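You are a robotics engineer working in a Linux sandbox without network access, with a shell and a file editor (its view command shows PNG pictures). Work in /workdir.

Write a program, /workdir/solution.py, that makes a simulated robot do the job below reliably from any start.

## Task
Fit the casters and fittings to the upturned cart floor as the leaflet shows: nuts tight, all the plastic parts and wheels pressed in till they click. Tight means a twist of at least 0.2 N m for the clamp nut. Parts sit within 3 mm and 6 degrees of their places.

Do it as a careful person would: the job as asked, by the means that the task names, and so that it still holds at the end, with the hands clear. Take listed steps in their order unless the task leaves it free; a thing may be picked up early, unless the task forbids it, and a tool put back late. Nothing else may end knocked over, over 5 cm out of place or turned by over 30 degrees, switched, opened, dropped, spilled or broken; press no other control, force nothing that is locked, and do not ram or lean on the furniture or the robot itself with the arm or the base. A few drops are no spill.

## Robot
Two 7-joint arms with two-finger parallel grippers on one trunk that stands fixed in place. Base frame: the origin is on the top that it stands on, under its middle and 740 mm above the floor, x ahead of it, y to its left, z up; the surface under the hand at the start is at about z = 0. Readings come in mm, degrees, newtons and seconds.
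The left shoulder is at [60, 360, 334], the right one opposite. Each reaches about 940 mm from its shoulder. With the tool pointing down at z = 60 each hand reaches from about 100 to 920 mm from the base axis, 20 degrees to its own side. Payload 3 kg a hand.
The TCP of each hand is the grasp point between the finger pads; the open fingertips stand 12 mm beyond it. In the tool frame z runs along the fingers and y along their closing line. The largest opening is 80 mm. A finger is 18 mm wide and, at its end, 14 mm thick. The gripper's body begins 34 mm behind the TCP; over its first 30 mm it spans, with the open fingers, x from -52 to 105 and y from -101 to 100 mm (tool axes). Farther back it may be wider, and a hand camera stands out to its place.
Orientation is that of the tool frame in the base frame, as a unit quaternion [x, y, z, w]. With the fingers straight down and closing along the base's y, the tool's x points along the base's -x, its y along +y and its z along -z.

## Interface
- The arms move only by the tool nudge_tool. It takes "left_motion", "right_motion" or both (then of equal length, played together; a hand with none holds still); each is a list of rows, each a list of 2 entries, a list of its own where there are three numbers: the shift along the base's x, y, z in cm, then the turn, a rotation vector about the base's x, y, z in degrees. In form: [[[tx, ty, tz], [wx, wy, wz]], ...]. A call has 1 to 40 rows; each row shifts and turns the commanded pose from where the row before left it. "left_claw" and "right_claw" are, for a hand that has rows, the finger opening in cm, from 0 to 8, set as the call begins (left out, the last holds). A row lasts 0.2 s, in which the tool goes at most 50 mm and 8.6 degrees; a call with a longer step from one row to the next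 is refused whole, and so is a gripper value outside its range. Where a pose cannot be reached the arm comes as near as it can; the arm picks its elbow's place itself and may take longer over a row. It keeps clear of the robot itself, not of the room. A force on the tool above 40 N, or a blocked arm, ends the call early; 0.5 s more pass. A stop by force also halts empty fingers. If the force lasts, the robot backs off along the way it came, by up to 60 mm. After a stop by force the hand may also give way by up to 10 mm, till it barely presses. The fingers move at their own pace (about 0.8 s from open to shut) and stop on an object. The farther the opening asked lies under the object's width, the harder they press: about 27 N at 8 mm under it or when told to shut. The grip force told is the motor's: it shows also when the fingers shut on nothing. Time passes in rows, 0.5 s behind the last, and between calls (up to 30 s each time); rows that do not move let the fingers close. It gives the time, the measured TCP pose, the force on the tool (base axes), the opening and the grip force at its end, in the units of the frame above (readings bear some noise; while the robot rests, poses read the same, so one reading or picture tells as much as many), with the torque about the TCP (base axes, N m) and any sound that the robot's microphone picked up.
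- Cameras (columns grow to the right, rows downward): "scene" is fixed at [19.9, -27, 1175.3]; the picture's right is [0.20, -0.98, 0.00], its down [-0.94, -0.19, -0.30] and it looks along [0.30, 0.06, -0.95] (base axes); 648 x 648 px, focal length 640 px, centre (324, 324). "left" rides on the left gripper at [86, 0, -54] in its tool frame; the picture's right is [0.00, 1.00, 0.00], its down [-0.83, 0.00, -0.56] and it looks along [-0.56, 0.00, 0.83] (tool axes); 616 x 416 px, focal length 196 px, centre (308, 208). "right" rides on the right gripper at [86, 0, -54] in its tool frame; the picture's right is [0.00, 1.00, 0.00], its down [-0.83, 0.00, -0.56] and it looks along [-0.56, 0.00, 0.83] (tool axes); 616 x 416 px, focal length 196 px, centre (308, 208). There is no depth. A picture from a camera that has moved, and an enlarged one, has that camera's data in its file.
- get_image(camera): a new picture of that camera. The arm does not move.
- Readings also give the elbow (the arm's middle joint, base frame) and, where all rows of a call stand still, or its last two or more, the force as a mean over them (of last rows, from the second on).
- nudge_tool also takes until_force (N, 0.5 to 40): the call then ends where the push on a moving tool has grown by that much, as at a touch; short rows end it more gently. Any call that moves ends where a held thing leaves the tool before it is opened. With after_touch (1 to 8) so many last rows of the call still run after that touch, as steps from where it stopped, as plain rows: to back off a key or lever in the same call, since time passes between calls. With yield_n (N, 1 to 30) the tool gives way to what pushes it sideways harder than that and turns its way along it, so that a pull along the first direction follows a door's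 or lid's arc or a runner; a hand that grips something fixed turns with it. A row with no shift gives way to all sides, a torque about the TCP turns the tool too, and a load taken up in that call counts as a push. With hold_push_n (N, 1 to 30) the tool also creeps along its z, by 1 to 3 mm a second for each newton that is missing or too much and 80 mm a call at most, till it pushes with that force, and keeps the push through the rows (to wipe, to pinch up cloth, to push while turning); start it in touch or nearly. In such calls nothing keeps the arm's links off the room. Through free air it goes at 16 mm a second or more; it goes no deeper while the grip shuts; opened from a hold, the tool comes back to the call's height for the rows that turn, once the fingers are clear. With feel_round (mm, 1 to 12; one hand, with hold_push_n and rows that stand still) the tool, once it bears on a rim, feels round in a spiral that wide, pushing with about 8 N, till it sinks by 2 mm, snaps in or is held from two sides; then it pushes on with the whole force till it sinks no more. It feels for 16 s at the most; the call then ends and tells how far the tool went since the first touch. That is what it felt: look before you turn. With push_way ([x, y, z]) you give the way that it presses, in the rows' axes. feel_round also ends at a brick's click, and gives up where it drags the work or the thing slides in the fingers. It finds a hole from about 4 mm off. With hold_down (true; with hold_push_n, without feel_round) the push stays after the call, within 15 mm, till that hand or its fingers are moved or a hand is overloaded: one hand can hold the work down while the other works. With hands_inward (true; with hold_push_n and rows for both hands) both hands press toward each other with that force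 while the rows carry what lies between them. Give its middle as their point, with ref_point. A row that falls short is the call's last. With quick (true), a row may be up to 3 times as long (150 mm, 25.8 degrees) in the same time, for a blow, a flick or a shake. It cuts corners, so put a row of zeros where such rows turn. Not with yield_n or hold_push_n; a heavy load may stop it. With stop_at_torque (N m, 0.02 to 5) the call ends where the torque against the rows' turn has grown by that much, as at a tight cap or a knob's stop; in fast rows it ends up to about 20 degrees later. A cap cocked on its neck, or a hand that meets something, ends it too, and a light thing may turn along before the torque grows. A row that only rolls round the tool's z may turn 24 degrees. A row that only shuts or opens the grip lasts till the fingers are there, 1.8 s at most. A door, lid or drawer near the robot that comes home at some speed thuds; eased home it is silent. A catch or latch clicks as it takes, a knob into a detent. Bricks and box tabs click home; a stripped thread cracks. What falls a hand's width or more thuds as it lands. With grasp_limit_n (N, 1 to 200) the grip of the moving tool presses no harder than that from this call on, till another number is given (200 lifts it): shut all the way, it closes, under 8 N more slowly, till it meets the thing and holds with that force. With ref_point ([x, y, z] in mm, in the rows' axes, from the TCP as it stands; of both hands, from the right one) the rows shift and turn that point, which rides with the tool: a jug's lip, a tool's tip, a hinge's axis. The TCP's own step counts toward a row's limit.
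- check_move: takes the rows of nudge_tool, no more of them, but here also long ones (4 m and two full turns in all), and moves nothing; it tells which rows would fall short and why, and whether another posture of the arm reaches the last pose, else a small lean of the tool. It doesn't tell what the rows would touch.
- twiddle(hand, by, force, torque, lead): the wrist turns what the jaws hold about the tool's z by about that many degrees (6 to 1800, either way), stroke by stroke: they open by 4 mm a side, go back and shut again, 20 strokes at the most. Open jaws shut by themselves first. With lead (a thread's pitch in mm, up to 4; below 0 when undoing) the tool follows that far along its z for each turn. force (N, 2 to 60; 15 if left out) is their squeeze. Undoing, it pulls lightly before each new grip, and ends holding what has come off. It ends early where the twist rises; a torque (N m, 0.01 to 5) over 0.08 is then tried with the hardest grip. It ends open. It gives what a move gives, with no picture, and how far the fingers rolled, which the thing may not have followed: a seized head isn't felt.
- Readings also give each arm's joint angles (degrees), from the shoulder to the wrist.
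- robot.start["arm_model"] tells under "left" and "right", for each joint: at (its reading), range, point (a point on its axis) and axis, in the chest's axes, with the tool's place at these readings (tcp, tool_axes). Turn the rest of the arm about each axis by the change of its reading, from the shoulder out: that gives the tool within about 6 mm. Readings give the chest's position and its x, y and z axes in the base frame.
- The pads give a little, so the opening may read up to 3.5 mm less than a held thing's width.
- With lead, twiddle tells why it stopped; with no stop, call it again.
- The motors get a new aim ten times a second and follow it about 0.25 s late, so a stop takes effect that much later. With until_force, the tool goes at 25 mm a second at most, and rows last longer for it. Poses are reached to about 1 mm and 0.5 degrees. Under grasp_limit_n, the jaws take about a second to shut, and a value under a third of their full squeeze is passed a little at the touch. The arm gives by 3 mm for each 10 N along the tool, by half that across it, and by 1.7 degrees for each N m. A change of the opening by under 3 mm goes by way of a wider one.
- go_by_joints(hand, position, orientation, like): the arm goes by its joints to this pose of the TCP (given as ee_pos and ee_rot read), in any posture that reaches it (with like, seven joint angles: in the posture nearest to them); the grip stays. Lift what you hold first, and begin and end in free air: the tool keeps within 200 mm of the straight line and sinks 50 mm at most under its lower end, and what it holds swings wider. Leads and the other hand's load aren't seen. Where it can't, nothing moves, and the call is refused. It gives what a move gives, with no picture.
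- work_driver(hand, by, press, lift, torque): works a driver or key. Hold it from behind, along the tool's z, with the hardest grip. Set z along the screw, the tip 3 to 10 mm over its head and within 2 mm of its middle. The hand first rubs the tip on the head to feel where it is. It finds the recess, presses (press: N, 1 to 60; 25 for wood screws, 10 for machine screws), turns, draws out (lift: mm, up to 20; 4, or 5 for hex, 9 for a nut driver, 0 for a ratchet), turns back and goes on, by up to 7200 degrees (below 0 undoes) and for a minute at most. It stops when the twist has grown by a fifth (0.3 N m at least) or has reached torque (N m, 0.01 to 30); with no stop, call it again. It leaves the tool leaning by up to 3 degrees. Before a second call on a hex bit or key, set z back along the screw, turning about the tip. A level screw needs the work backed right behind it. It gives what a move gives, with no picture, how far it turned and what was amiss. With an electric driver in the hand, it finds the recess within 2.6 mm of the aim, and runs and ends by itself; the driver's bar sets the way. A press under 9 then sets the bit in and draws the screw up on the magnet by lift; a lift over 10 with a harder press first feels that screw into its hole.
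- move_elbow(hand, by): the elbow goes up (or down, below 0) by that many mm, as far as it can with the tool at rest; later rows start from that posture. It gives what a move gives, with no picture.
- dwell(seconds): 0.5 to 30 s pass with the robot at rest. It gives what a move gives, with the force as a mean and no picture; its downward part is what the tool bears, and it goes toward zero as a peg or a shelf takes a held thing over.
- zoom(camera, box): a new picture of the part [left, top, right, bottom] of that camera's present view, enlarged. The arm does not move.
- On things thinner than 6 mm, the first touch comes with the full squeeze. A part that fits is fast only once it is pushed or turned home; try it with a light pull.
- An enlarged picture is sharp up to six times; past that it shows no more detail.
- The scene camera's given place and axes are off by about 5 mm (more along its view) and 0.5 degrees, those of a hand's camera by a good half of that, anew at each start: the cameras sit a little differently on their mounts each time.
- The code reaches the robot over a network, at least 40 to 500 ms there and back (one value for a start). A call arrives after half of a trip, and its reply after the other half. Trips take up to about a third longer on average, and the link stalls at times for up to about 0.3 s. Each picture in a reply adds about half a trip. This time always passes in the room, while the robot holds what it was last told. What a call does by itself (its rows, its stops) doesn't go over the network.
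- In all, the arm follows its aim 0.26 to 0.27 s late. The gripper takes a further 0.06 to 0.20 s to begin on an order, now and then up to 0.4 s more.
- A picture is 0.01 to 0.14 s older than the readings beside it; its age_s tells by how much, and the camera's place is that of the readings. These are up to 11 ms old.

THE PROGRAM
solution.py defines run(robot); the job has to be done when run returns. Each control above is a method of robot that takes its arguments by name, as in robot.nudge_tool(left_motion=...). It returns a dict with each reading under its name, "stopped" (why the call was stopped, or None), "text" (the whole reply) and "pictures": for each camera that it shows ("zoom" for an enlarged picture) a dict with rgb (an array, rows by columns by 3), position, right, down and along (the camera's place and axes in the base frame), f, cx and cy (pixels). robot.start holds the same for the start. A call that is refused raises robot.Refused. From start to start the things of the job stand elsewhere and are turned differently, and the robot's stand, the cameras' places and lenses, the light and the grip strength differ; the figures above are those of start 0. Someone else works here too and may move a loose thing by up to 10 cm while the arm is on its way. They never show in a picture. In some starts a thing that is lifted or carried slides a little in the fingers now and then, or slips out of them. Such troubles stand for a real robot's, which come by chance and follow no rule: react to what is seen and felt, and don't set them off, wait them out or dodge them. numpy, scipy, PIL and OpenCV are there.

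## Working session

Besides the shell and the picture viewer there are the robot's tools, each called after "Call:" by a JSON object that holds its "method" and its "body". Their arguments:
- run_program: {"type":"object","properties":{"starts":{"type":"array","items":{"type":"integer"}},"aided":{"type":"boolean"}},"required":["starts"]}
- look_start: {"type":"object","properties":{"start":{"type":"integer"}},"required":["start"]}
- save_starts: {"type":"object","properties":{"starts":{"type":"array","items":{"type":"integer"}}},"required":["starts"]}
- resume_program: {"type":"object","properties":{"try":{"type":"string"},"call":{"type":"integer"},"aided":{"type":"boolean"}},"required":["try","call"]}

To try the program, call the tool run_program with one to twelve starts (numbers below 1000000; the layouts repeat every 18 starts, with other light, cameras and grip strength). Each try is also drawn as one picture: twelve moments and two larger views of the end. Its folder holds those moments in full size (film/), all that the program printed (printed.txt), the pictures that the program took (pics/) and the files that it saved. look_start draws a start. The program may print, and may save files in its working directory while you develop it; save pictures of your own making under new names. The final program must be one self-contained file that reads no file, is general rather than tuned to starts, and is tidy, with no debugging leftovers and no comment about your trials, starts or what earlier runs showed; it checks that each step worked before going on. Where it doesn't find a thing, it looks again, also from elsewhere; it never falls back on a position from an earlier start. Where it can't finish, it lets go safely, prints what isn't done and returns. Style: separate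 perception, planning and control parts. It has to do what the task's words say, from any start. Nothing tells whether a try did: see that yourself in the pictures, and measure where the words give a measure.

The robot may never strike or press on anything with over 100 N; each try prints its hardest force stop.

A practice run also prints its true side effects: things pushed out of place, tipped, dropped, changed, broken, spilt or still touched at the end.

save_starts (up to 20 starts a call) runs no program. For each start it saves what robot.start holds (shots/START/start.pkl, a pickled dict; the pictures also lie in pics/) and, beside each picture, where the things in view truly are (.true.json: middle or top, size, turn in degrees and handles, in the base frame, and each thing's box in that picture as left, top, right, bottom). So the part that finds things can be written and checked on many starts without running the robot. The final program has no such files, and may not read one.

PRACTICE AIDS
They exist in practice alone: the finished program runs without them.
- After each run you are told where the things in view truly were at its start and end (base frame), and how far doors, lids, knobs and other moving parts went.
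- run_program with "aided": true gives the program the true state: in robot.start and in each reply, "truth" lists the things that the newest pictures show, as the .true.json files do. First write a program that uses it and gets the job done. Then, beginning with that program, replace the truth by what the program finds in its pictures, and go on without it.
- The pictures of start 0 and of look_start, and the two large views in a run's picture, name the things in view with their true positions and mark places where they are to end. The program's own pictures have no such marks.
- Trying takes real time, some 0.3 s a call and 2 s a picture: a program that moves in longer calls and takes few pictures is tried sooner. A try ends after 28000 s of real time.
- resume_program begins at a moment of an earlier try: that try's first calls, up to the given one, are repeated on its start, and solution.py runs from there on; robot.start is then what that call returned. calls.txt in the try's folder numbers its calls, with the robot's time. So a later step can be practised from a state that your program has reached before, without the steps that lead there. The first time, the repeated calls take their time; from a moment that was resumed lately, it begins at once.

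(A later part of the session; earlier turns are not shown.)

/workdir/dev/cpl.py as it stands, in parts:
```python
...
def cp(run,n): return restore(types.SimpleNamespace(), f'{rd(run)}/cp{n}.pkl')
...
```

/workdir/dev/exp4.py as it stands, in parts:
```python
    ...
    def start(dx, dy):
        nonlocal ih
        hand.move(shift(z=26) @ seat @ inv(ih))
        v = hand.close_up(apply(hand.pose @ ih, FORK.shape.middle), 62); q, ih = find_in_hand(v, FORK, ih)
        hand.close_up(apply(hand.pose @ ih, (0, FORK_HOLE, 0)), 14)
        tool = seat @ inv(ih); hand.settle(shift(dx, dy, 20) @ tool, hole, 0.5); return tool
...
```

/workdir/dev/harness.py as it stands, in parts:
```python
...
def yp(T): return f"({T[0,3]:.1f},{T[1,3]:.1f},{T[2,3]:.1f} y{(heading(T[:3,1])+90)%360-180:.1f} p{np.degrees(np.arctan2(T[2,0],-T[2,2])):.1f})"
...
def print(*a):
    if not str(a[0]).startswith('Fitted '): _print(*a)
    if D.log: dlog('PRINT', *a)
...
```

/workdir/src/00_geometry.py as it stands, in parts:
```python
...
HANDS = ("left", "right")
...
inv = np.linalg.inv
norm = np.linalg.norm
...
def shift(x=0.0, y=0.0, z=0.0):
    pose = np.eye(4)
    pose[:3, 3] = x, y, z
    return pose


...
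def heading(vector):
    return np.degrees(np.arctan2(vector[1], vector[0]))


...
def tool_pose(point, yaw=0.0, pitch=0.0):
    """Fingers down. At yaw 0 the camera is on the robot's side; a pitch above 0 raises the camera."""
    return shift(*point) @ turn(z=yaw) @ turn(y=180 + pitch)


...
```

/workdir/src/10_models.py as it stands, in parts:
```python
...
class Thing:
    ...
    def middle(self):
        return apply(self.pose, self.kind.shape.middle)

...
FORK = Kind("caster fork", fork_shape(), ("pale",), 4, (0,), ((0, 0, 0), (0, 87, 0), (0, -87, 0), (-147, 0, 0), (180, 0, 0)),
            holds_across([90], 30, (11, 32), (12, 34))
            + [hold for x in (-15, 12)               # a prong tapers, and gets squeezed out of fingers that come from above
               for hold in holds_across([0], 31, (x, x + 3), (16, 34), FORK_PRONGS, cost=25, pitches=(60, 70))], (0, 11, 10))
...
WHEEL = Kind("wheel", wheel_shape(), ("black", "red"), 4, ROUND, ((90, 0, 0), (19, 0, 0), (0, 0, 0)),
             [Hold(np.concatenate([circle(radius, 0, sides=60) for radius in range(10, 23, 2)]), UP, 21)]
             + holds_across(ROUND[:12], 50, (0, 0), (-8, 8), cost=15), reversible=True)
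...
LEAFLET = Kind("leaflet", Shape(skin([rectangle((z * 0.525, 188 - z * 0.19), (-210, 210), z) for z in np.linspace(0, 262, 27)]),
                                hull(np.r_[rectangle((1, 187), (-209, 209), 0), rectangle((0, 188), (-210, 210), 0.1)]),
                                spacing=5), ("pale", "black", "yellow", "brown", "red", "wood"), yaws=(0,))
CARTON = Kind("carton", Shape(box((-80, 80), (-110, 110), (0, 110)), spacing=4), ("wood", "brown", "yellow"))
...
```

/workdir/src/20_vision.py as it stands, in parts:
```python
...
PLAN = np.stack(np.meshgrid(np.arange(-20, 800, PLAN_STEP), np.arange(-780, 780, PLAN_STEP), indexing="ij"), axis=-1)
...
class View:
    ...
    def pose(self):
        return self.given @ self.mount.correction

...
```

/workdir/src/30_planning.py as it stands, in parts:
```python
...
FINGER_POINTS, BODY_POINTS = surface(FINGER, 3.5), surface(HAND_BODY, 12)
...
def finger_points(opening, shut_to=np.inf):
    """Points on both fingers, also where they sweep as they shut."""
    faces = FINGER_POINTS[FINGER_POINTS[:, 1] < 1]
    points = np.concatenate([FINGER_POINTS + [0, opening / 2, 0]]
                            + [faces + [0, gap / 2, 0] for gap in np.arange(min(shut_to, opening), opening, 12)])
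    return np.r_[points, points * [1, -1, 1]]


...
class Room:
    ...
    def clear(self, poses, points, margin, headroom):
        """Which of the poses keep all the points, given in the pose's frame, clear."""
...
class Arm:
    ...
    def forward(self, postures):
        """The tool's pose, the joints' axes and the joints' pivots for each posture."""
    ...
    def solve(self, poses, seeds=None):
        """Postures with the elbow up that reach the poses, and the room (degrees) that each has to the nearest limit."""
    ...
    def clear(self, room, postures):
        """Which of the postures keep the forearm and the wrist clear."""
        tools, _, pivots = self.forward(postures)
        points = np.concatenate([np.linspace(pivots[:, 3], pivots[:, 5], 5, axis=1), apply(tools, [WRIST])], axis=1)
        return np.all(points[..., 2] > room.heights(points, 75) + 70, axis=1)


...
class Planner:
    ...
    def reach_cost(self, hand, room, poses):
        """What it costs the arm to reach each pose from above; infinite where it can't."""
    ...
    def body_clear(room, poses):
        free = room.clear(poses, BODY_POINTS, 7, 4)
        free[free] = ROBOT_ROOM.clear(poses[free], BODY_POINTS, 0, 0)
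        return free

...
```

```bash
cd /workdir && for s in 32 34 35 36; do echo == $s; ./S 042_start$s | cut -c1-190 | tail -n +9; done
```

```text
== 32
[49 t76] > set_aside fork@[456 79 19]L0,<left c7 w30 p6.0,6 o7
[83 t149] = find_parts fork 1 [[0.63,fork@[463 587. 19]L0]]
[148 t241] > set_aside catch@[ 283 -215 8]L2,<right c25 w38 p6.0,6 o0
[184 t306] = find_parts catch 1 [[0.59,catch@[ 619 -379 8]L2]]
[184 t306] > set_aside catch@[ 619 -379 8]L2,<right c28 w38 p6.0,6 o0
[218 t360] = find_parts catch 1 [[0.67,catch@[ 555 -402. 12]L0]]
[232 t383] ! fit TROUBLE the fingers didnt get hold of the catch
[241 t396] = find_parts catch 1 [[0.57,catch@[ 490 -413 8]L2]]
[241 t396] > set_aside catch@[ 490 -413 8]L2,<right c2 w38 p6.0,6 o0
[276 t463] = find_parts catch 1 [[0.59,catch@[ 620. -380 8]L2]]
[276 t463] > set_aside catch@[ 620. -380 8]L2,<right c28 w38 p6.0,6 o0
[309 t513] = find_parts catch 1 [[0.67,catch@[ 555 -402 12]L0]]
[364 t602] > press bush
[401 t660] > press bush
[421 t691] ! fit TROUBLE the rail is not in the fingers
[432 t705] = find_parts rail 1 [[0.75,rail@[501 383 6]L0]]
[460 t749] > press rail
[460 t749] ! fit TROUBLE there is no room for the hand
[469 t760] = find_parts rail 1 [[0.82,rail@[501 97 23]L0],[0.09,rail@[416. 172 6]L0]]
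[482 t786] = anyhow rail q0.61 (rail@[501 97 23]L0, ([ 0. , -0.03, 1. ])) was [501 97 23] cpu 10
[482 t786] > press rail
[490 t805] = find_parts rail 1 [[0.78,rail@[502 97 23]L0]]
[503 t831] = anyhow rail q0.63 (rail@[501 97 24]L0, ([-0. , -0.02, 1. ])) was [502 97 23] cpu 11
[547 t907] r 1 [ 0. 0. 38] (360.3,379.4,85 y81 p-0.2) F [-0.1, 0.5, -0] M [0.03, 0.03, -0.03] w 0 stopped in row 1 (right hand): the held thing left the tool; the commanded pose is
[547 t907] ! fit TROUBLE the right hand didnt get there: stopped in row 1 (right hand): the held thing left the tool
[547 t907] PRINT Trying again: the right hand didnt get there: stopped in row 1 (right hand): the held thing left the tool.
[560 t936] = find_parts rail 1 [[0.56,rail@[335 385 6]L0]]
== 34
[159 t274] > press bush
[179 t311] ! fit TROUBLE the fingers didnt get hold of the bush
[189 t330] = find_parts nut 1 [[0.34,nut@[ 352 -191 10]L0]]
[193 t340] = find_parts bush 1 [[0.76,bush@[ 606 -291 9. ]L2],[0.27,bush@[ 346 -138 28]L0]]
[193 t340] > set_aside nut@[ 632 -311 10]L0,<right c4 w26 p6.0,6 o0
[233 t435] = find_parts nut 1 [[0.72,nut@[ 472 -509 10]L0]]
[233 t435] > set_aside bush@[ 606 -291 9. ]L2,<right c21 w24 p6.0,6 o0
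[264 t509] = find_parts bush 1 [[0.72,bush@[ 641 -327 9. ]L2],[0.39,bush@[532 -79 26. ]L2]]
[264 t509] > set_aside bush@[ 641 -327 9. ]L2,<right c25 w18 p6.0,6 o0
[295 t564] = find_parts bush 1 [[0.85,bush@[ 640 -328. 11]L0],[0.24,bush@[527 -41 26. ]L2]]
[320 t608] > press bush
[395 t742] REFUSED go_by_joints it found no way there; nothing moved
[395 t742] ! fit TROUBLE the right hand finds no way
[398 t747] REFUSED go_by_joints it found no way there; nothing moved
[400 t750] REFUSED go_by_joints it found no way there; nothing moved
[418 t787] = find_parts fork 1 [[0.65,fork@[403 248. 19]L0],[0.06,fork@[232 -4. 19]L4]]
[789 t2022] ! fit TROUBLE the wheel is not in the fingers
[799 t2036] = find_parts wheel 1 [[0.64,wheel@[ 140 -202 24]L0]]
== 35
[49 t77] > set_aside wheel@[ 430 -133 24]L0,<right c5 w21 p6.0,6 o0
[90 t174] = find_parts wheel 1 [[0.73,wheel@[ 628 -574. 24]L0],[0.06,wheel@[ 500 -356 17]L1]]
[149 t253] > set_aside catch@[ 461 -400 8]L2,<right c9 w38 p6.0,6 o0
[184 t313] = find_parts catch 1 [[0.61,catch@[ 462 -602 8]L2]]
[184 t313] > set_aside catch@[ 462 -602 8]L2,<right c28 w38 p6.0,6 o0
[191 t326] ! set_aside TROUBLE the catch is not where it was
[201 t343] = find_parts catch 1 [[0.59,catch@[ 539. -654 8]L2]]
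[201 t343] > set_aside catch@[ 539. -654 8]L2,<right c7 w38 p6.0,6 o0
[236 t409] = find_parts catch 1 [[0.61,catch@[ 520 -606 8]L2]]
[236 t409] > set_aside catch@[ 520 -606 8]L2,<right c27 w38 p6.0,6 o0
[243 t423] > set_aside catch@[ 520 -607 8]L2,<right c33 w38 p3.5,6 o0
[281 t478] = find_parts catch 1 [[0.66,catch@[ 519 -606 12]L0]]
[338 t558] > press bush
[345 t567] > set_aside bush@[ 333 -470 9. ]L2,<right c16 w18 p6.0,6 o0
[380 t641] = find_parts bush 1 [[0.78,bush@[ 457. -602 9. ]L2],[0.15,bush@[ 777 -626 9. ]L2]]
[380 t641] > set_aside bush@[ 457. -602 9. ]L2,<right c23 w18 p6.0,6 o0
[417 t702] = find_parts bush 1 [[0.85,bush@[ 455 -604. 11]L0]]
[446 t747] > press bush
[483 t808] > press rail
[547 t899] > press fork
[862 t2026] PRINT Fitted 4 x nut: tight at 0.32 N m, tight at 0.40 N m, tight at 0.33 N m, tight at 0.33 N m.
[885 t2062] REFUSED go_by_joints it found no way there; nothing moved
[885 t2062] ! fit TROUBLE the right hand finds no way
[888 t2066] REFUSED go_by_joints it found no way there; nothing moved
[890 t2069] REFUSED go_by_joints it found no way there; nothing moved
[892 t2072] REFUSED go_by_joints it found no way there; nothing moved
[894 t2074] REFUSED go_by_joints it found no way there; nothing moved
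[910 t2116] = find_parts wheel 1 [[0.72,wheel@[ 628 -573 24]L0],[0.08,wheel@[ 759 -311 24]L0]]
== 36
[176 t346] > press bush
[205 t392] > press bush
[240 t455] > press rail
[275 t514] > press rail
[367 t676] > press fork
[372 t686] > set_aside fork@[579 366 19]L0,<left c29 w30 p6.0,6 o0
[410 t756] = find_parts fork 1 [[0.63,fork@[520. 404 19]L0]]
[437 t805] > press fork
[769 t2042] l 12 [222.01 53.17 5 ] (137.7,-66.6,114 y179 p-0.0) F [-0.2, -0.1, -0] M [-0.03, 0.05, 0.05] w 0 stopped in row 2 (left hand): the held thing left the tool; the command
[769 t2042] ! fit TROUBLE the left hand didnt get there: stopped in row 2 (left hand): the held thing left the tool
[769 t2042] PRINT Trying again: the left hand didnt get there: stopped in row 2 (left hand): the held thing left the tool.
[779 t2056] = find_parts wheel 1 [[0.73,wheel@[ 127 -144 24]L0],[0.14,wheel@[ 62 -19 24]L0]]
```

```bash
cd /workdir && ./L 042_start32 218 233 | cut -c1-230; echo; ./L 042_start34 166 180 | cut -c1-230; echo; ./L 042_start32 445 461 | cut -c1-230
```

```text
[218 t360] = near wheel q0.76 wheel@[ 633.3 -254.1 24.9]L0 was [ 633.7 -255.5 24.9]
[218 t360] = near clamp nut q0.68 clamp nut@[ 568.7 -257.2 10.8]L0 was [ 569.3 -258. 10.8]
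[218 t360] > take_stock [.,.]
[218 t360] = find_parts door catch 1 [[0.67,door catch@[ 555.2 -402. 12.4]L0]]
[218 t360] CP door catch [308.89 60.45 7. ]
[218 t360] > fit door catch@[ 555.2 -402. 12.4]L0,<right c3 w38 p6.0,6.0 o0 to(308.9,60.4,32.9 y179.9 p0.0)>,(308.9,60.4,7.0 y89.9 p180.0)
[219 t367] r 1 [0. 0. 0.] {claw: 8.0} (564.9,-406.1,167.1 y160.3 p15.0) F [-0.7, 0.2, -0.5] M [0.02, -0.02, 0.03] w 80.0 
[223 t373] r 24 [ -9.71 4.05 -81.2 ] (556.0,-402.2,84.4 y45.0 p-0.0) F [0.1, 0.1, -0.4] M [-0.01, 0.0, -0.03] w 80.0 
[224 t373] r 1 [0. 0. 0.] (556.1,-402.1,84.4 y45.3 p0.1) F [-0.4, 0.0, -0.1] M [-0.02, 0.02, -0.01] w 80.0 
[225 t373] = near door catch q0.68 door catch@[ 555. -402.1 12.4]L0 was [ 555.2 -402. 12.4]
[227 t375] r 1 [-1.12 0.04 1.5 ] {claw: 5.0} (555.0,-402.9,86.4 y45.3 p0.1) F [0.5, 0.4, 0.1] M [-0.02, 0.0, 0.02] w 50.1 
[228 t378] r 8 [ -0.02 0.84 -39.7 ] {uf: 4} (554.8,-400.4,47.2 y45.3 p0.1) F [0.0, -0.2, 1.0] M [0.01, 0.03, 0.03] w 50.1 
[229 t379] r 2 [ 0. -2. 0.] (554.5,-402.5,47.5 y45.3 p0.1) F [0.1, -0.5, -0.4] M [0.01, -0.01, 0.03] w 50.1 
[230 t380] r 5 [ 0.48 0.44 -21.6 ] {uf: 4} (555.5,-402.1,25.9 y44.8 p-0.3) F [-0.3, -1.1, 0.5] M [-0.05, -0.03, 0.0] w 50.1 
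[231 t382] r 1 [0. 0. 0.] {claw: 0.0} (555.4,-402.2,25.9 y44.8 p-0.3) F [0.8, 0.3, 1.3] M [-0.01, 0.03, -0.02] w 0.0 
[232 t383] r 1 [0. 0. 0.] {claw: 5.0} (555.4,-402.2,25.8 y44.8 p-0.3) F [0.5, 0.5, 0.9] M [-0.05, 0.01, 0.02] w 50.1 
[232 t383] ! fit TROUBLE the fingers didnt get hold of the door catch
[232 t383] PRINT Trying again: the fingers didnt get hold of the door catch.
[232 t383] > recover door catch,(308.9,60.4,7.0 y89.9 p180.0)
[233 t387] r 6 [ 0. 0. 84.2] {uf: 15} (555.2,-401.6,109.0 y44.8 p-0.3) F [0.2, -0.5, 0.3] M [0.02, 0.01, 0.02] w 50.1 
[233 t387] > look_anew [ 555.19 -402.05 12.35]
[233 t387] > look_at [ 555.19 -402.05 15. ],240,190,44.77,20

[166 t292] r 24 [ -18.7 -814.6 251.8] {claw: 8.0} (289.7,-699.0,339.9 y-54.8 p0.1) F [0.4, -0.1, 0.6] M [-0.02, 0.03, 0.01] w 80.0 
[167 t293] l 1 [0. 0. 0.] {claw: 8.0} (289.8,699.4,339.6 y55.0 p0.1) F [-0.9, 0.2, -0.3] M [-0.02, 0.01, -0.02] w 79.8 
[169 t293] check left left hand would fall short: row 1 (row 1: the arm would meet the robots body; short by 539.0 mm and 36.0 degrees; another posture of the arm reaches the last pose)
[171 t301] l 35 [ 257.78 -956.7 -248.7 ] (546.3,-257.4,89.2 y26.7 p-0.1) F [-0.4, -1.1, -0.2] M [-0.04, -0.01, -0.02] w 79.8 
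[172 t302] l 1 [0. 0. 0.] (546.6,-257.0,88.7 y26.7 p-0.2) F [0.9, -0.9, 0.1] M [0.01, 0.0, -0.02] w 79.8 
[173 t302] = near pivot bush q0.82 pivot bush@[ 547.7 -256.8 11.9]L0 was [ 547.6 -257.3 11.9]
[175 t304] l 1 [1.07 0.18 2.2 ] {claw: 3.0} (548.4,-256.7,91.8 y27.0 p0.1) F [0.9, 0.4, 0.4] M [0.0, -0.01, 0.01] w 30.0 
[176 t306] l 10 [ -0.73 -0.12 -46. ] {uf: 4} (547.6,-256.8,45.9 y27.0 p0.2) F [0.2, -0.3, -0.3] M [0.01, 0.0, -0.01] w 30.0 
[177 t308] l 4 [ 0.07 -0.02 -15. ] {uf: 4} (547.1,-257.0,31.6 y27.0 p-0.2) F [-0.3, 0.3, 1.2] M [-0.01, -0.02, 0.0] w 30.0 
[178 t309] l 1 [0. 0. 0.] {claw: 0.0} (547.1,-256.9,31.5 y27.0 p-0.2) F [0.0, 0.1, -0.7] M [-0.04, 0.0, 0.01] w 0.2 
[179 t311] l 1 [0. 0. 0.] {claw: 3.0} (547.1,-256.9,31.4 y27.0 p-0.2) F [0.3, -0.1, -0.1] M [-0.01, -0.01, -0.06] w 30.2 
[179 t311] ! fit TROUBLE the fingers didnt get hold of the pivot bush
[179 t311] PRINT Trying again: the fingers didnt get hold of the pivot bush.
[179 t311] > recover pivot bush,(309.0,-124.2,7.0 y-0.0 p180.0)
[180 t314] l 6 [ 0. 0. 78.6] {uf: 15} (547.4,-256.8,110.0 y27.0 p-0.2) F [0.1, -1.0, 0.5] M [-0.02, -0.01, 0.0] w 30.2 
[180 t314] > look_anew [ 547.58 -257.3 11.9 ]
[180 t314] > look_at [ 547.58 -257.3 15. ],240,190,26.96,20

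[445 t726] l 2 [-1. -1. 0.] (519.8,423.7,17.8 y90.4 p-0.1) F [-0.3, -0.8, -0.6] M [0.04, 0.0, -0.02] w 14.1 
[446 t727] l 1 [0. 0. 0.] {claw: 0.0} (519.9,423.7,17.9 y90.4 p-0.1) F [0.7, -0.3, 0.1] M [0.08, 0.02, 0.04] w 1.5 
[447 t729] l 5 [ 0. 0. 30.] {uf: 9} (519.1,424.4,48.2 y90.3 p0.1) F [-0.8, 0.5, -2.3] M [0.09, -0.04, 0.02] w 1.5 
[447 t729] > insert (502.0,96.2,17.0 y89.9 p180.0)
[449 t730] l 3 [ 0. 0. 121.8] (518.3,424.8,169.7 y90.3 p0.1) F [0.2, 0.4, -2.5] M [0.09, -0.02, 0.0] w 1.5 
[450 t736] l 24 [ -35.32 -368.62 0.3 ] (483.1,57.3,170.4 y-89.8 p0.0) F [0.6, 0.2, -2.7] M [-0.09, 0.05, -0.01] w 1.5 
[451 t737] l 3 [ -0.12 -1.12 -102.5 ] (481.1,53.4,68.0 y-90.2 p-0.2) F [-0.4, -0.4, -2.4] M [-0.08, 0.06, 0.0] w 1.5 
[452 t738] l 1 [0. 0. 0.] (481.1,53.8,68.0 y-90.2 p-0.2) F [-0.2, 0.5, -2.8] M [-0.11, 0.05, -0.01] w 1.5 
[453 t738] = in_hand axle rail q0.77 [-0.69 -0.21 3. 0.07 -3.25 -0.02]
[454 t740] l 6 [ 2. 2. -9.] (485.4,55.2,58.1 y-90.1 p3.1) F [-0.3, 0.4, -1.8] M [-0.08, 0.04, 0.03] w 1.5 
[455 t741] l 3 [-2. 1. 1.] (483.9,56.3,59.2 y-90.1 p3.2) F [1.1, 0.4, -2.9] M [-0.11, 0.06, 0.0] w 1.5 
[456 t742] l 2 [-1. 0. -1.] (483.7,56.2,58.1 y-90.1 p3.2) F [-0.5, 1.2, -2.9] M [-0.1, 0.03, -0.01] w 1.5 
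[457 t744] l 13 [ -0.54 -0.04 -24.48] {uf: 3} (483.5,57.5,56.2 y-90.1 p3.6) F [-0.7, 0.5, -2.1] M [-0.01, 0.03, 0.01] w 1.5 TOUCH 4 ( 
[458 t746] l 8 [0. 0. 0.] {hold_push_n: 4, yield_n: 1} (483.0,56.2,45.0 y-90.1 p3.2) F [0.1, 0.3, -2.7] M [-0.11, 0.07, 0.0] w 1.5 
[459 t747] l 1 [0. 0. 0.] {claw: 0.85} (483.0,56.2,45.0 y-90.1 p3.2) F [-0.6, -0.1, -0.4] M [0.02, -0.03, 0.05] w 7.4 
[460 t749] l 3 [ 0. 0. 45.] {uf: 12} (482.2,56.6,89.6 y-90.1 p3.2) F [0.2, 0.5, -0.3] M [0.0, 0.01, -0.03] w 7.4 
[460 t749] > press axle rail,(502.0,96.2,17.0 y89.9 p180.0)
[460 t749] ! press TROUBLE there is no room for the hand
[460 t749] ! fit TROUBLE there is no room for the hand
[460 t749] PRINT Trying again: there is no room for the hand.
[460 t749] > recover axle rail,(502.0,96.2,17.0 y89.9 p180.0)
[461 t751] l 2 [ 0. 0. 20.4] {uf: 15} (482.4,56.0,109.9 y-90.1 p3.2) F [0.7, 0.4, 0.4] M [0.01, -0.01, 0.0] w 7.4 
[461 t751] > look_anew [501.84 96.21 33.25]
[461 t751] > look_at [501.84 96.21 15. ],240,190,-90.08,20
```

```bash
cd /workdir && ./L 042_start34 384 406 | cut -c1-330; echo; ./L 042_start35 874 897 | cut -c1-330; cat src/40_control.py
```

```text
[384 t728] r 24 [ 9.08 906.5 -252.85] (299.3,204.1,88.7 y104.1 p-9.7) F [0.1, -0.7, 1.1] M [-0.01, 0.01, 0.03] w 79.7 
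[385 t728] r 1 [0. 0. 0.] (299.7,204.4,89.0 y104.1 p-9.8) F [0.5, -0.5, 0.4] M [0.03, 0.01, 0.01] w 79.7 
[386 t728] = near caster fork q0.70 caster fork@[303.4 190.1 19.9]L0 was [303.8 189.6 19.9]
[388 t731] r 1 [-0.71 1.38 0.25] {claw: 4.2} (299.0,206.5,89.9 y105.7 p-10.2) F [-0.7, -0.2, -0.5] M [-0.02, -0.01, 0.04] w 41.8 
[389 t733] r 6 [ -0.01 -0.72 -28.1 ] {uf: 4} (299.0,205.9,62.4 y105.7 p-9.8) F [0.0, 0.0, 0.5] M [-0.02, -0.01, 0.0] w 41.8 
[390 t735] r 7 [ -0.01 -0.12 -33.15] {uf: 4} (298.5,206.6,29.8 y105.7 p-9.8) F [-0.2, -0.2, 0.1] M [0.02, -0.01, -0.02] w 41.8 
[391 t736] r 2 [ 0. -1. 0.] (299.2,205.3,29.8 y105.7 p-9.8) F [-0.6, -0.4, 0.0] M [0.02, -0.01, 0.03] w 41.8 
[392 t737] r 1 [0. 0. 0.] {claw: 0.0} (299.2,205.4,29.9 y105.7 p-9.8) F [0.3, 0.9, -0.4] M [-0.01, 0.0, 0.03] w 29.9 
[393 t740] r 5 [ 0. 0. 30.] {uf: 9} (299.0,204.9,59.6 y105.7 p-9.8) F [0.2, -0.2, -0.9] M [-0.01, 0.05, -0.03] w 29.9 
[393 t740] > insert (502.3,81.6,19.0 y-0.0 p180.0)
[393 t740] > ease right
[394 t742] r 4 [ 0. 0. 140.4] (300.0,204.8,199.9 y105.6 p-10.1) F [-0.1, -0.8, -1.5] M [0.02, 0.03, 0.02] w 29.9 
[395 t742] REFUSED go_by_joints it found no way there; nothing moved
[395 t742] ! insert TROUBLE the right hand finds no way
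[395 t742] ! fit TROUBLE the right hand finds no way
[395 t742] PRINT Trying again: the right hand finds no way.
[395 t742] > recover caster fork,(502.3,81.6,19.0 y-0.0 p180.0)
[395 t742] > unload 
[396 t745] r 5 [ 0. 0. 25.] {uf: 12} (299.0,204.9,224.5 y105.6 p-10.1) F [0.0, -0.1, -0.9] M [0.01, -0.03, 0.01] w 29.9 
[396 t745] > ease right
[397 t747] r 1 [0. 0. 0.] (299.0,204.9,224.2 y105.6 p-10.1) F [-0.1, -0.1, -0.4] M [-0.01, -0.03, 0.0] w 29.9 
[398 t747] REFUSED go_by_joints it found no way there; nothing moved
[398 t747] > ease right
[399 t750] r 1 [0. 0. 0.] (299.0,204.9,224.2 y105.6 p-10.1) F [-0.6, 1.1, -1.3] M [0.05, 0.0, -0.01] w 29.9 
[400 t750] REFUSED go_by_joints it found no way there; nothing moved
[400 t750] > ease right
[401 t753] r 1 [0. 0. 0.] (299.0,204.9,224.2 y105.6 p-10.1) F [0.9, 0.2, -1.5] M [0.0, -0.02, 0.03] w 29.9 
[402 t758] go_by r 0 {hand: right} (298.8,204.8,223.9 y105.5 p-10.3) F [0.4, -0.2, -0.7] M [0.01, 0.03, 0.0] w 29.9 
[404 t761] r 12 [ 89.48 38.79 -138.9 ] (388.4,243.5,84.2 y-164.5 p-9.6) F [-0.4, -0.2, -1.7] M [-0.01, -0.01, -0.02] w 29.9 
[405 t762] r 1 [ -0.12 0.09 -24.84] (387.5,243.6,60.3 y-164.2 p-10.2) F [-0.4, 0.0, -0.9] M [-0.01, -0.04, -0.02] w 29.9 
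[406 t766] r 31 [ 0. 0. -60.3] {uf: 2} (388.0,243.4,30.2 y-164.2 p-10.1) F [-0.1, -0.7, -0.3] M [0.05, -0.04, 0.02] w 29.9 TOUCH 17 

[874 t2048] r 1 [0.56 0.79 0.3 ] {claw: 3.3} (627.9,-573.7,109.4 y0.1 p0.0) F [0.0, 0.0, -0.6] M [-0.01, -0.02, -0.01] w 32.3 
[875 t2050] r 8 [ -0.24 -0.11 -37.6 ] {uf: 4} (628.4,-574.0,71.7 y0.1 p0.0) F [0.2, 0.5, 0.1] M [0.02, 0.01, 0.0] w 32.3 
[876 t2051] r 2 [-1. 0. 0.] (628.3,-574.1,71.9 y0.1 p0.0) F [-0.6, -0.4, -0.4] M [-0.03, -0.04, 0.0] w 32.3 
[877 t2052] r 2 [-1. 0. 0.] (626.5,-573.8,71.7 y0.1 p0.0) F [-0.2, 0.6, 0.6] M [0.05, -0.03, 0.02] w 32.3 
[878 t2053] r 2 [1. 0. 0.] (627.2,-574.5,71.6 y0.1 p0.0) F [-0.3, 0.6, -0.2] M [0.01, -0.01, 0.01] w 32.3 
[879 t2054] r 2 [0. 1. 0.] (627.7,-572.6,71.8 y0.1 p0.0) F [0.2, -0.8, -0.2] M [0.01, -0.02, 0.01] w 32.3 
[880 t2055] r 2 [ 0. -1. 0.] (627.6,-574.4,71.7 y0.1 p0.0) F [-0.5, 0.0, -0.2] M [-0.02, 0.0, 0.01] w 32.3 
[881 t2056] r 5 [ 0.06 0.59 -22.9 ] {uf: 4} (627.1,-574.1,48.9 y0.3 p-0.1) F [-0.8, -0.2, -0.2] M [-0.02, -0.05, 0.02] w 32.3 
[882 t2057] r 1 [0. 0. 0.] {claw: 0.0} (627.2,-574.2,48.9 y0.3 p-0.2) F [0.6, 0.3, 0.4] M [-0.01, 0.0, 0.02] w 20.3 
[883 t2060] r 5 [ 0. 0. 30.] {uf: 9} (627.1,-573.9,78.3 y0.3 p-0.1) F [-0.1, -0.1, -0.7] M [-0.03, 0.02, 0.0] w 20.3 
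[883 t2060] > insert (501.9,5.7,50.5 y-0.1 p-90.0)
[883 t2060] > ease right
[884 t2062] r 3 [ 0. 0. 121.7] (627.3,-573.2,200.3 y0.3 p-0.1) F [-0.5, 0.2, -1.3] M [0.01, 0.03, 0.0] w 20.3 
[885 t2062] REFUSED go_by_joints it found no way there; nothing moved
[885 t2062] ! insert TROUBLE the right hand finds no way
[885 t2062] ! fit TROUBLE the right hand finds no way
[885 t2062] PRINT Trying again: the right hand finds no way.
[885 t2062] > recover wheel,(501.9,5.7,50.5 y-0.1 p-90.0)
[885 t2062] > unload 
[886 t2065] r 5 [ 0. 0. 25.] {uf: 12} (627.4,-574.1,225.5 y0.3 p-0.2) F [1.1, -0.7, -0.4] M [-0.01, -0.01, 0.01] w 20.3 
[886 t2065] > ease right
[887 t2066] r 1 [0. 0. 0.] (627.5,-574.0,225.6 y0.3 p-0.1) F [0.3, 0.6, 0.1] M [0.0, 0.01, -0.03] w 20.3 
[888 t2066] REFUSED go_by_joints it found no way there; nothing moved
[888 t2066] > ease right
[889 t2069] r 1 [0. 0. 0.] (627.5,-574.0,225.6 y0.3 p-0.1) F [0.3, 0.2, -1.0] M [-0.02, 0.0, 0.02] w 20.3 
[890 t2069] REFUSED go_by_joints it found no way there; nothing moved
[890 t2069] > ease right
[891 t2072] r 1 [0. 0. 0.] (627.5,-574.0,225.6 y0.3 p-0.1) F [0.4, 0.1, -0.1] M [-0.01, -0.01, -0.04] w 20.3 
[892 t2072] REFUSED go_by_joints it found no way there; nothing moved
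[892 t2072] > ease right
[893 t2074] r 1 [0. 0. 0.] (627.5,-574.0,225.6 y0.3 p-0.1) F [0.4, -0.2, -0.5] M [0.03, -0.04, 0.01] w 20.3 
[894 t2074] REFUSED go_by_joints it found no way there; nothing moved
[895 t2084] r 40 [ 0. 0. -79.86] {uf: 2} (628.1,-573.3,145.7 y0.3 p-0.2) F [0.5, 0.5, -1.3] M [-0.04, -0.01, -0.01] w 20.3 
[896 t2093] r 40 [ 0. 0. -79.86] {uf: 2} (627.7,-573.7,65.6 y0.3 p-0.1) F [0.1, -0.6, -1.3] M [0.04, -0.01, 0.01] w 20.3 
[897 t2095] r 33 [ 0. 0. -65.88] {uf: 2} (627.3,-573.7,48.8 y0.3 p-0.2) F [-0.1, 0.0, 0.4] M [-0.02, -0.01, -0.03] w 20.3 TOUCH 10 

# ======================================================================================================
# Control
# ======================================================================================================

STILL = [[0.0, 0.0, 0.0], [0.0, 0.0, 0.0]]


class Link:
    """The robot, with its newest readings and the sounds heard since they were last cleared."""

    def __init__(self, robot):
        self.robot, self.readings, self.heard = robot, robot.start, ""

    @property
    def clicked(self):
        return "snap" in self.heard or "click" in self.heard

    def call(self, control, **arguments):
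        try:
            reply = getattr(self.robot, control)(**arguments)
        except self.robot.Refused as refusal:
            raise Trouble(f"{control} was refused: {refusal}") from refusal
        if "left_ee_pos" in reply:
            self.readings = reply
            self.heard += reply.get("heard") or ""
        return reply


def rows_along(poses):
    steps = (step_between(start, end) for start, end in zip(poses, poses[1:]))
    return [[(step[:3] / 10).tolist(), step[3:].tolist()] for step in steps]


class Hand:
    """One arm with its gripper and its camera."""

    def __init__(self, link, name):
        self.link, self.name, self.mount = link, name, Mount()
        self.lens = link.robot.start["pictures"][name]

    def read(self, what):
        return np.array(self.link.readings[f"{self.name}_{what}"], float)

    @property
    def pose(self):
        return frame(Rotation.from_quat(self.read("ee_rot")).as_matrix().T, self.read("ee_pos"))

    @property
    def opening(self):
        return float(self.read("gripper_width"))

    @property
    def yaw(self):
        return heading(self.pose[:3, 1]) - 90

    def play(self, rows, opening=None, **options):
        """Plays the rows; gives the reason if they were stopped."""
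        if opening is not None:
            options[f"{self.name}_claw"] = float(np.clip(opening, 0, 80)) / 10
        for first in range(0, len(rows), 40):
            stopped = self.link.call("nudge_tool", **{f"{self.name}_motion": rows[first:first + 40]}, **options)["stopped"]
            if stopped:
                return re.split(r"[.;]\s", stopped)[0]
        return None

    def rows_to(self, poses, shift_step=45.0, turn_step=8.0):
        return rows_along(traced([self.pose, *poses], shift_step, turn_step))

    def reaches(self, poses):
        rows = rows_along([self.pose, *poses])
        return "would fall short" not in self.link.call("check_move", **{f"{self.name}_motion": rows})["text"]

    def can_take(self, pose):
        """Whether any posture of the arm reaches a pose."""
        return "no clear posture" not in self.link.call("check_move", **{f"{self.name}_motion": rows_along([self.pose, pose])})["text"]

    def holds(self, width=None):
        """Whether the fingers are shut on something, of about that width if one is given."""
        return self.opening > 0.8 and self.read("gripper_force") > 5 and (width is None or -6 < self.opening - width < 3)

    def height_over(self, pose):
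        return self.pose[2, 3] - pose[2, 3]

    def move(self, *poses, speed=45.0, **options):
        """Goes through the poses; anything that keeps the tool from the last of them is Trouble."""
        for way in (poses, poses[-1:]):
            stopped = self.play(self.rows_to(way, speed), **options)
            miss = step_between(self.pose, poses[-1])
            if stopped or norm(miss[:3]) > 20:
                break
            if norm(miss[:3]) < 5 and norm(miss[3:]) < 3:
                return
        raise Trouble(f"the {self.name} hand didn't get there: {stopped or 'it fell short'}")

    def settle(self, pose, point=(0, 0, 0), tolerance=0.7):
        """Brings a point of the tool's frame to where a pose puts it.

        The arm moves in steps of about a millimetre; a short lift and return takes out a part of a step by chance.
        """
        for _ in range(7):
            twist = step_between(self.pose, pose)[3:]
            twist[np.abs(twist) < 0.5] = 0
            miss = apply(pose, point) - apply(moved(self.pose, np.r_[0, 0, 0, twist]), point)
            if norm(miss[:2]) < tolerance and abs(miss[2]) < 1.2 and not twist.any():
                break
            step = np.r_[np.round(miss / 1.1), twist]
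            lift = shift(z=0 if step.any() else 3)
            self.play(self.rows_to([lift @ self.pose, moved(self.pose, step)], 2, 3))

    def lower(self, pose, force, speed=5.0):
        """Goes toward a pose until it meets something; gives the height that is left."""
        self.play(self.rows_to([pose], speed), until_force=force)
        return self.height_over(pose)

    def push_down(self, force, seconds, **options):
        self.play([STILL] * round(seconds / 0.2), hold_push_n=force, push_way=[0, 0, -1], **options)

    def rub(self, direction, force):
        """Slides 2 mm to and fro while pushing down."""
        rows = [[(0.05 * way * direction).tolist(), STILL[1]] for way in [1] * 4 + [-1] * 8 + [1] * 4]
        self.play(rows, hold_push_n=force, push_way=[0, 0, -1])

    def twist(self, torque):
        """Shuts the fingers and turns them clockwise, a little at a time; gives the highest twist (N m) that they met."""
        self.grip(0)
        highest = 0.0
        for _ in range(6):
            self.play([[STILL[0], [0.0, 0.0, -1.0]]] * 3 + [STILL] * 2)
            highest = max(highest, self.read("moment")[2])
            if highest >= torque:
                break
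        return highest

    def grip(self, opening):
        self.play([STILL], opening)
        return self.opening

    def picture(self):
        return View(self.link.call("get_image", camera=self.name)["pictures"][self.name], self.mount, self.opening)

    def close_up(self, point, radius):
        """An enlarged picture of what lies within a radius of a point."""
        x, y, depth = apply(inv(self.pose @ CAMERA_IN_TOOL), point)
        size = np.array(self.lens["rgb"].shape[1::-1])
        half = size / 2 * np.clip(2 * self.lens["f"] * radius / max(depth, 1) / size[1], 1 / 6, 1)
        middle = np.clip(size / 2 + self.lens["f"] * np.array([x, y]) / max(depth, 1), half, size - half)
        reply = self.link.call("zoom", camera=self.name, box=np.r_[middle - half, middle + half].round().astype(int).tolist())
        return View(reply["pictures"]["zoom"], self.mount, self.opening)


def move_both(hands, poses):
    """Takes both hands straight to their poses at once."""
    steps = [step_between(hand.pose, pose) for hand, pose in zip(hands, poses)]
    count = int(max(max(norm(step[:3]) / 45, norm(step[3:]) / 8) for step in steps)) + 1
    rows = {f"{hand.name}_motion": [[(step[:3] / 10 / count).tolist(), (step[3:] / count).tolist()]] * count + [STILL] * 2
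            for hand, step in zip(hands, steps)}
    stopped = hands[0].link.call("nudge_tool", **rows, left_claw=8, right_claw=8)["stopped"]
    if stopped:
        raise Trouble(f"the hands were stopped: {stopped}")
```

```bash
cd /workdir && ./L 042_start34 376 384 | grep -E "CP|> fit" | cut -c1-250; ./L 042_start35 862 874 | grep -E "CP|> fit" | cut -c1-250;  ./L 042_start32 432 436 | grep -E "CP|> fit" | cut -c1-250; ./L 042_start32 482 520 | grep -E "CP|> |!" | cut -c1-250; ls runs/042_start34/cp3* runs/042_start35/cp8* runs/042_start32/cp4*
```

```text
[377 t712] CP caster fork [502.26 81.58 19. ]
[377 t712] > fit caster fork@[303.8 189.6 19.9]L0,<right c17 w30 p6.0,6.0 o0 to(502.3,97.9,48.3 y90.0 p-10.0)>,(502.3,81.6,19.0 y-0.0 p180.0)
[862 t2026] CP wheel [501.89 5.73 50.5 ]
[862 t2026] > fit wheel@[ 627.9 -574.6 24.9]L0,<right c7 w21 p6.0,6.0 o0 to(501.9,5.7,74.4 y89.9 p0.0)>,(501.9,5.7,50.5 y-0.1 p-90.0)
[432 t705] CP axle rail [502.04 96.16 17. ]
[432 t705] > fit axle rail@[501.4 383.6 6.9]L0,<left c29 w2 p6.0,3.5 o0 to(483.0,56.2,34.9 y-90.1 p0.0)>,(502.0,96.2,17.0 y89.9 p180.0)
[482 t786] > press axle rail,(502.0,96.2,17.0 y89.9 p180.0)
[482 t786] ! press TROUBLE there is no room for the hand
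[482 t786] > look_anew [501.84 96.21 33.25]
[482 t786] > look_at [501.84 96.21 15. ],240,190,-99.90,20
[486 t798] > look_at [501.84 96.21 15. ],240,190,20.10,20
[490 t805] > take_stock [.,.]
[490 t805] > examine axle rail@[502.9 97.6 23.9]L0
[490 t805] > look_at [502.85 97.57 23.9 ],234.86,180.66,20.11,5
[494 t812] > look_at [502.85 97.57 23.9 ],234.86,180.66,135.11,5
[499 t824] > look_at [502.85 97.57 23.9 ],234.86,180.66,250.11,5
[503 t831] CP axle rail [502.04 96.16 17. ]
[503 t831] > fit axle rail@[501.8 97.2 24.2]L0,<left c35 w2 p3.5,3.5 o0 to(483.0,56.2,34.9 y-90.1 p0.0)>,(502.0,96.2,17.0 y89.9 p180.0)
[516 t860] > insert (502.0,96.2,17.0 y89.9 p180.0)
runs/042_start32/cp406.pkl
runs/042_start32/cp432.pkl
runs/042_start32/cp49.pkl
runs/042_start34/cp328.pkl
runs/042_start34/cp354.pkl
runs/042_start34/cp377.pkl
runs/042_start35/cp810.pkl
runs/042_start35/cp862.pkl
```

```bash
cd /workdir/dev && export OMP_NUM_THREADS=1 OPENBLAS_NUM_THREADS=1 && cat > t2.py <<'E'
from cpl import *
def why(job,hand,start,goal,points):
    P=job.planner; arm,room=P.arms[hand],P.room(job.things)
    posture=arm.solve(start[None])[0][0]; print('posture',posture,'goal',arm.solve(goal[None]))
    points, seeds = np.r_[points, BODY_POINTS], np.array([posture, arm.solve(goal[None])[0][0]])
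    for margin, level, straightness in itertools.product((5,), (0, 85, 135, 220, 350, 420), (0.7, 0)):
        ends = np.array([shift(z=max(level - pose[2, 3], 0)) @ pose for pose in (start, goal)])
        postures = np.linspace(*arm.solve(ends, seeds)[0], 25)
        poses = arm.forward(postures)[0]
        poses[:, :3, 3] += (np.linspace(*ends[:, :3, 3], 25) - poses[:, :3, 3]) * [straightness, straightness, 1]
        poses[[0, -1]] = ends
        cl=room.clear(poses, points, margin, 10)
        postures, slack = arm.solve(poses, postures)
        print(level,straightness,''.join('.' if c else 'X' for c in cl),slack.min().round(),''.join('.' if c else 'X' for c in arm.clear(room,postures)), [yp(p) for p in poses[~cl][:1]])
job=cp('042_start34',377)
job.things=[t for t in job.things if not (t.kind is FORK and norm(t.middle[:2]-[303,190])<10)]
why(job,'right',tool_pose((299,204.9,59.6),105.7,-9.8),tool_pose((502.3,97.9,48.3+31),90,-10),finger_points(30))
print([(t.kind.name,t.pose[:3,3].round(),heading(t.pose[:,0]).round()) for t in job.things if t.kind in (LEAFLET,CARTON)], PLAN[job.planner.region].max(axis=0))
job=cp('042_start35',862)
job.things=[t for t in job.things if not (t.kind is WHEEL and norm(t.middle[:2]-[628,-574])<10)]
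why(job,'right',tool_pose((627.1,-573.9,78.3),0.3,0),tool_pose((501.9,5.7,74.4+46),90,0),finger_points(21))
print([(t.kind.name,t.pose[:3,3].round(),heading(t.pose[:,0]).round()) for t in job.things if t.kind in (LEAFLET,CARTON)], PLAN[job.planner.region].max(axis=0))
job=cp('042_start32',432)
print([(t.kind.name,t.pose[:3,3].round(),heading(t.pose[:,0]).round()) for t in job.things if t.kind in (LEAFLET,CARTON)], PLAN[job.planner.region].max(axis=0))
room=job.planner.room(job.things)
poses=np.array([tool_pose((502,96.2,30.8+12.4),y) for y in (90,270)])
print(room.clear(poses,finger_points(16),2,1),job.planner.body_clear(room,poses),[job.planner.reach_cost(h,room,poses) for h in HANDS])
for r in sorted(glob.glob('/workdir/runs/04[12]_*')):
    n=sorted(int(re.findall(r'cp(\d+)',f)[0]) for f in glob.glob(r+'/cp*.pkl'))[0]
    job=cp(os.path.basename(r),n); print(r[-11:],[(t.kind.name,(inv(job.floor)@t.pose)[:3,3].round(1),heading(t.pose[:,0]).round(1)) for t in job.things if t.kind in (LEAFLET,CARTON)])
E
python t2.py
```

```text
posture [ 63.62  33.71   3.31 117.67  12.    21.52 -50.35] goal (array([[ 42.77,  34.05,   2.8 , 112.63,  12.24,  26.8 , -55.63]]), array([59.8]))
0 0.7 ......................... 55.0 ......................... []
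0 0 ......................... 55.0 ......................... []
85 0.7 ......................... 56.0 ......................... []
85 0 ......................... 56.0 ......................... []
135 0.7 ......................... 55.0 ......................... []
135 0 ......................... 55.0 ......................... []
220 0.7 ......................... 56.0 ......................... []
220 0 ......................... 56.0 ......................... []
350 0.7 ......................... 64.0 ......................... []
350 0 ......................... 64.0 ......................... []
420 0.7 ......................... 72.0 ......................... []
420 0 ......................... 72.0 ......................... []
[('leaflet', array([575.,  -4.,   0.]), np.float64(-0.0)), ('carton', array([719., 434.,   0.]), np.float64(-4.0))] [768. 578.]
posture [-20.67  31.76   0.   114.58  -0.    33.66 -20.98] goal (array([[ 39.62,  22.51,   0.  , 122.41,  -0.  ,  35.08, -50.39]]), array([51.59]))
0 0.7 .........XXXXXXXXXXXX.... 43.0 ......................... ['(602.4,-351.5,94.1 y33.9 p-0.0)']
0 0 ......XXXXXXXXXXXXXXXXX.. 52.0 ........XXXXXXXX......... ['(655.7,-418.4,88.8 y22.7 p-0.0)']
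85 0.7 .........XXXXXXXXXXXX.... 43.0 ......................... ['(602.3,-351.6,98.3 y33.9 p-0.0)']
85 0 ......XXXXXXXXXXXXXXXX... 52.0 ........XXXXXXX.......... ['(655.6,-418.4,93.8 y22.7 p-0.0)']
135 0.7 ............XXXXXXX...... 43.0 ......................... ['(587.8,-277.7,135.0 y45.2 p0.0)']
135 0 .........XXXXXXXXXXXXX... 52.0 ......................... ['(653.8,-339.9,135.0 y33.9 p-0.0)']
220 0.7 ......................... 45.0 ......................... []
220 0 ..........XXXXXXXX....... 54.0 ......................... ['(651.0,-314.0,220.0 y37.7 p-0.0)']
350 0.7 ......................... 54.0 ......................... []
350 0 ......................... 63.0 ......................... []
420 0.7 ......................... 62.0 ......................... []
420 0 ......................... 71.0 ......................... []
[('leaflet', array([ 574., -104.,    0.]), np.float64(-0.0)), ('carton', array([718., 334.,   0.]), np.float64(176.0))] [770. 478.]
[('leaflet', array([563., 106.,   0.]), np.float64(-0.0)), ('carton', array([718., 535.,   0.]), np.float64(-4.0))] [770. 682.]
[ True  True] [False False] [array([ inf, 0.62]), array([0.92,  inf])]
041_start20 [('leaflet', array([147.9,  -0.4,   0. ]), np.float64(0.2)), ('carton', array([291.5, 439.1,   0. ]), np.float64(176.0))]
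041_start22 [('leaflet', array([147.7,   0.4,   0. ]), np.float64(0.1)), ('carton', array([291.7, 439.8,   0. ]), np.float64(176.1))]
041_start25 [('leaflet', array([147.5,  -0. ,   0. ]), np.float64(0.1)), ('carton', array([290.6, 439.4,   0. ]), np.float64(175.8))]
041_start28 [('leaflet', array([147.6,  -0.7,   0. ]), np.float64(0.1)), ('carton', array([290.8, 439. ,   0. ]), np.float64(-3.9))]
041_start29 [('leaflet', array([148. ,   0.5,   0. ]), np.float64(-0.0)), ('carton', array([290.6, 439.4,   0. ]), np.float64(176.2))]
041_start30 [('leaflet', array([147.2,  -0.2,   0. ]), np.float64(0.0)), ('carton', array([291.1, 439.6,   0. ]), np.float64(176.1))]
042_start31 [('leaflet', array([147.9,  -0.2,   0. ]), np.float64(0.1)), ('carton', array([291.5, 439.3,   0. ]), np.float64(-4.0))]
042_start32 [('leaflet', array([136.3,  10. ,   0. ]), np.float64(-0.1)), ('carton', array([290.6, 439.1,   0. ]), np.float64(-4.0))]
042_start33 [('leaflet', array([147.7,   0.5,   0. ]), np.float64(0.0)), ('carton', array([291.4, 439.2,   0. ]), np.float64(176.1))]
042_start34 [('leaflet', array([147.4,   0.4,   0. ]), np.float64(-0.1)), ('carton', array([291.6, 438.9,   0. ]), np.float64(-3.5))]
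042_start35 [('leaflet', array([147.4,   0.5,   0. ]), np.float64(-0.1)), ('carton', array([290.2, 439.1,   0. ]), np.float64(176.0))]
042_start36 [('leaflet', array([147.6,  -0.1,   0. ]), np.float64(0.2)), ('carton', array([291.3, 439. ,   0. ]), np.float64(175.9))]
```

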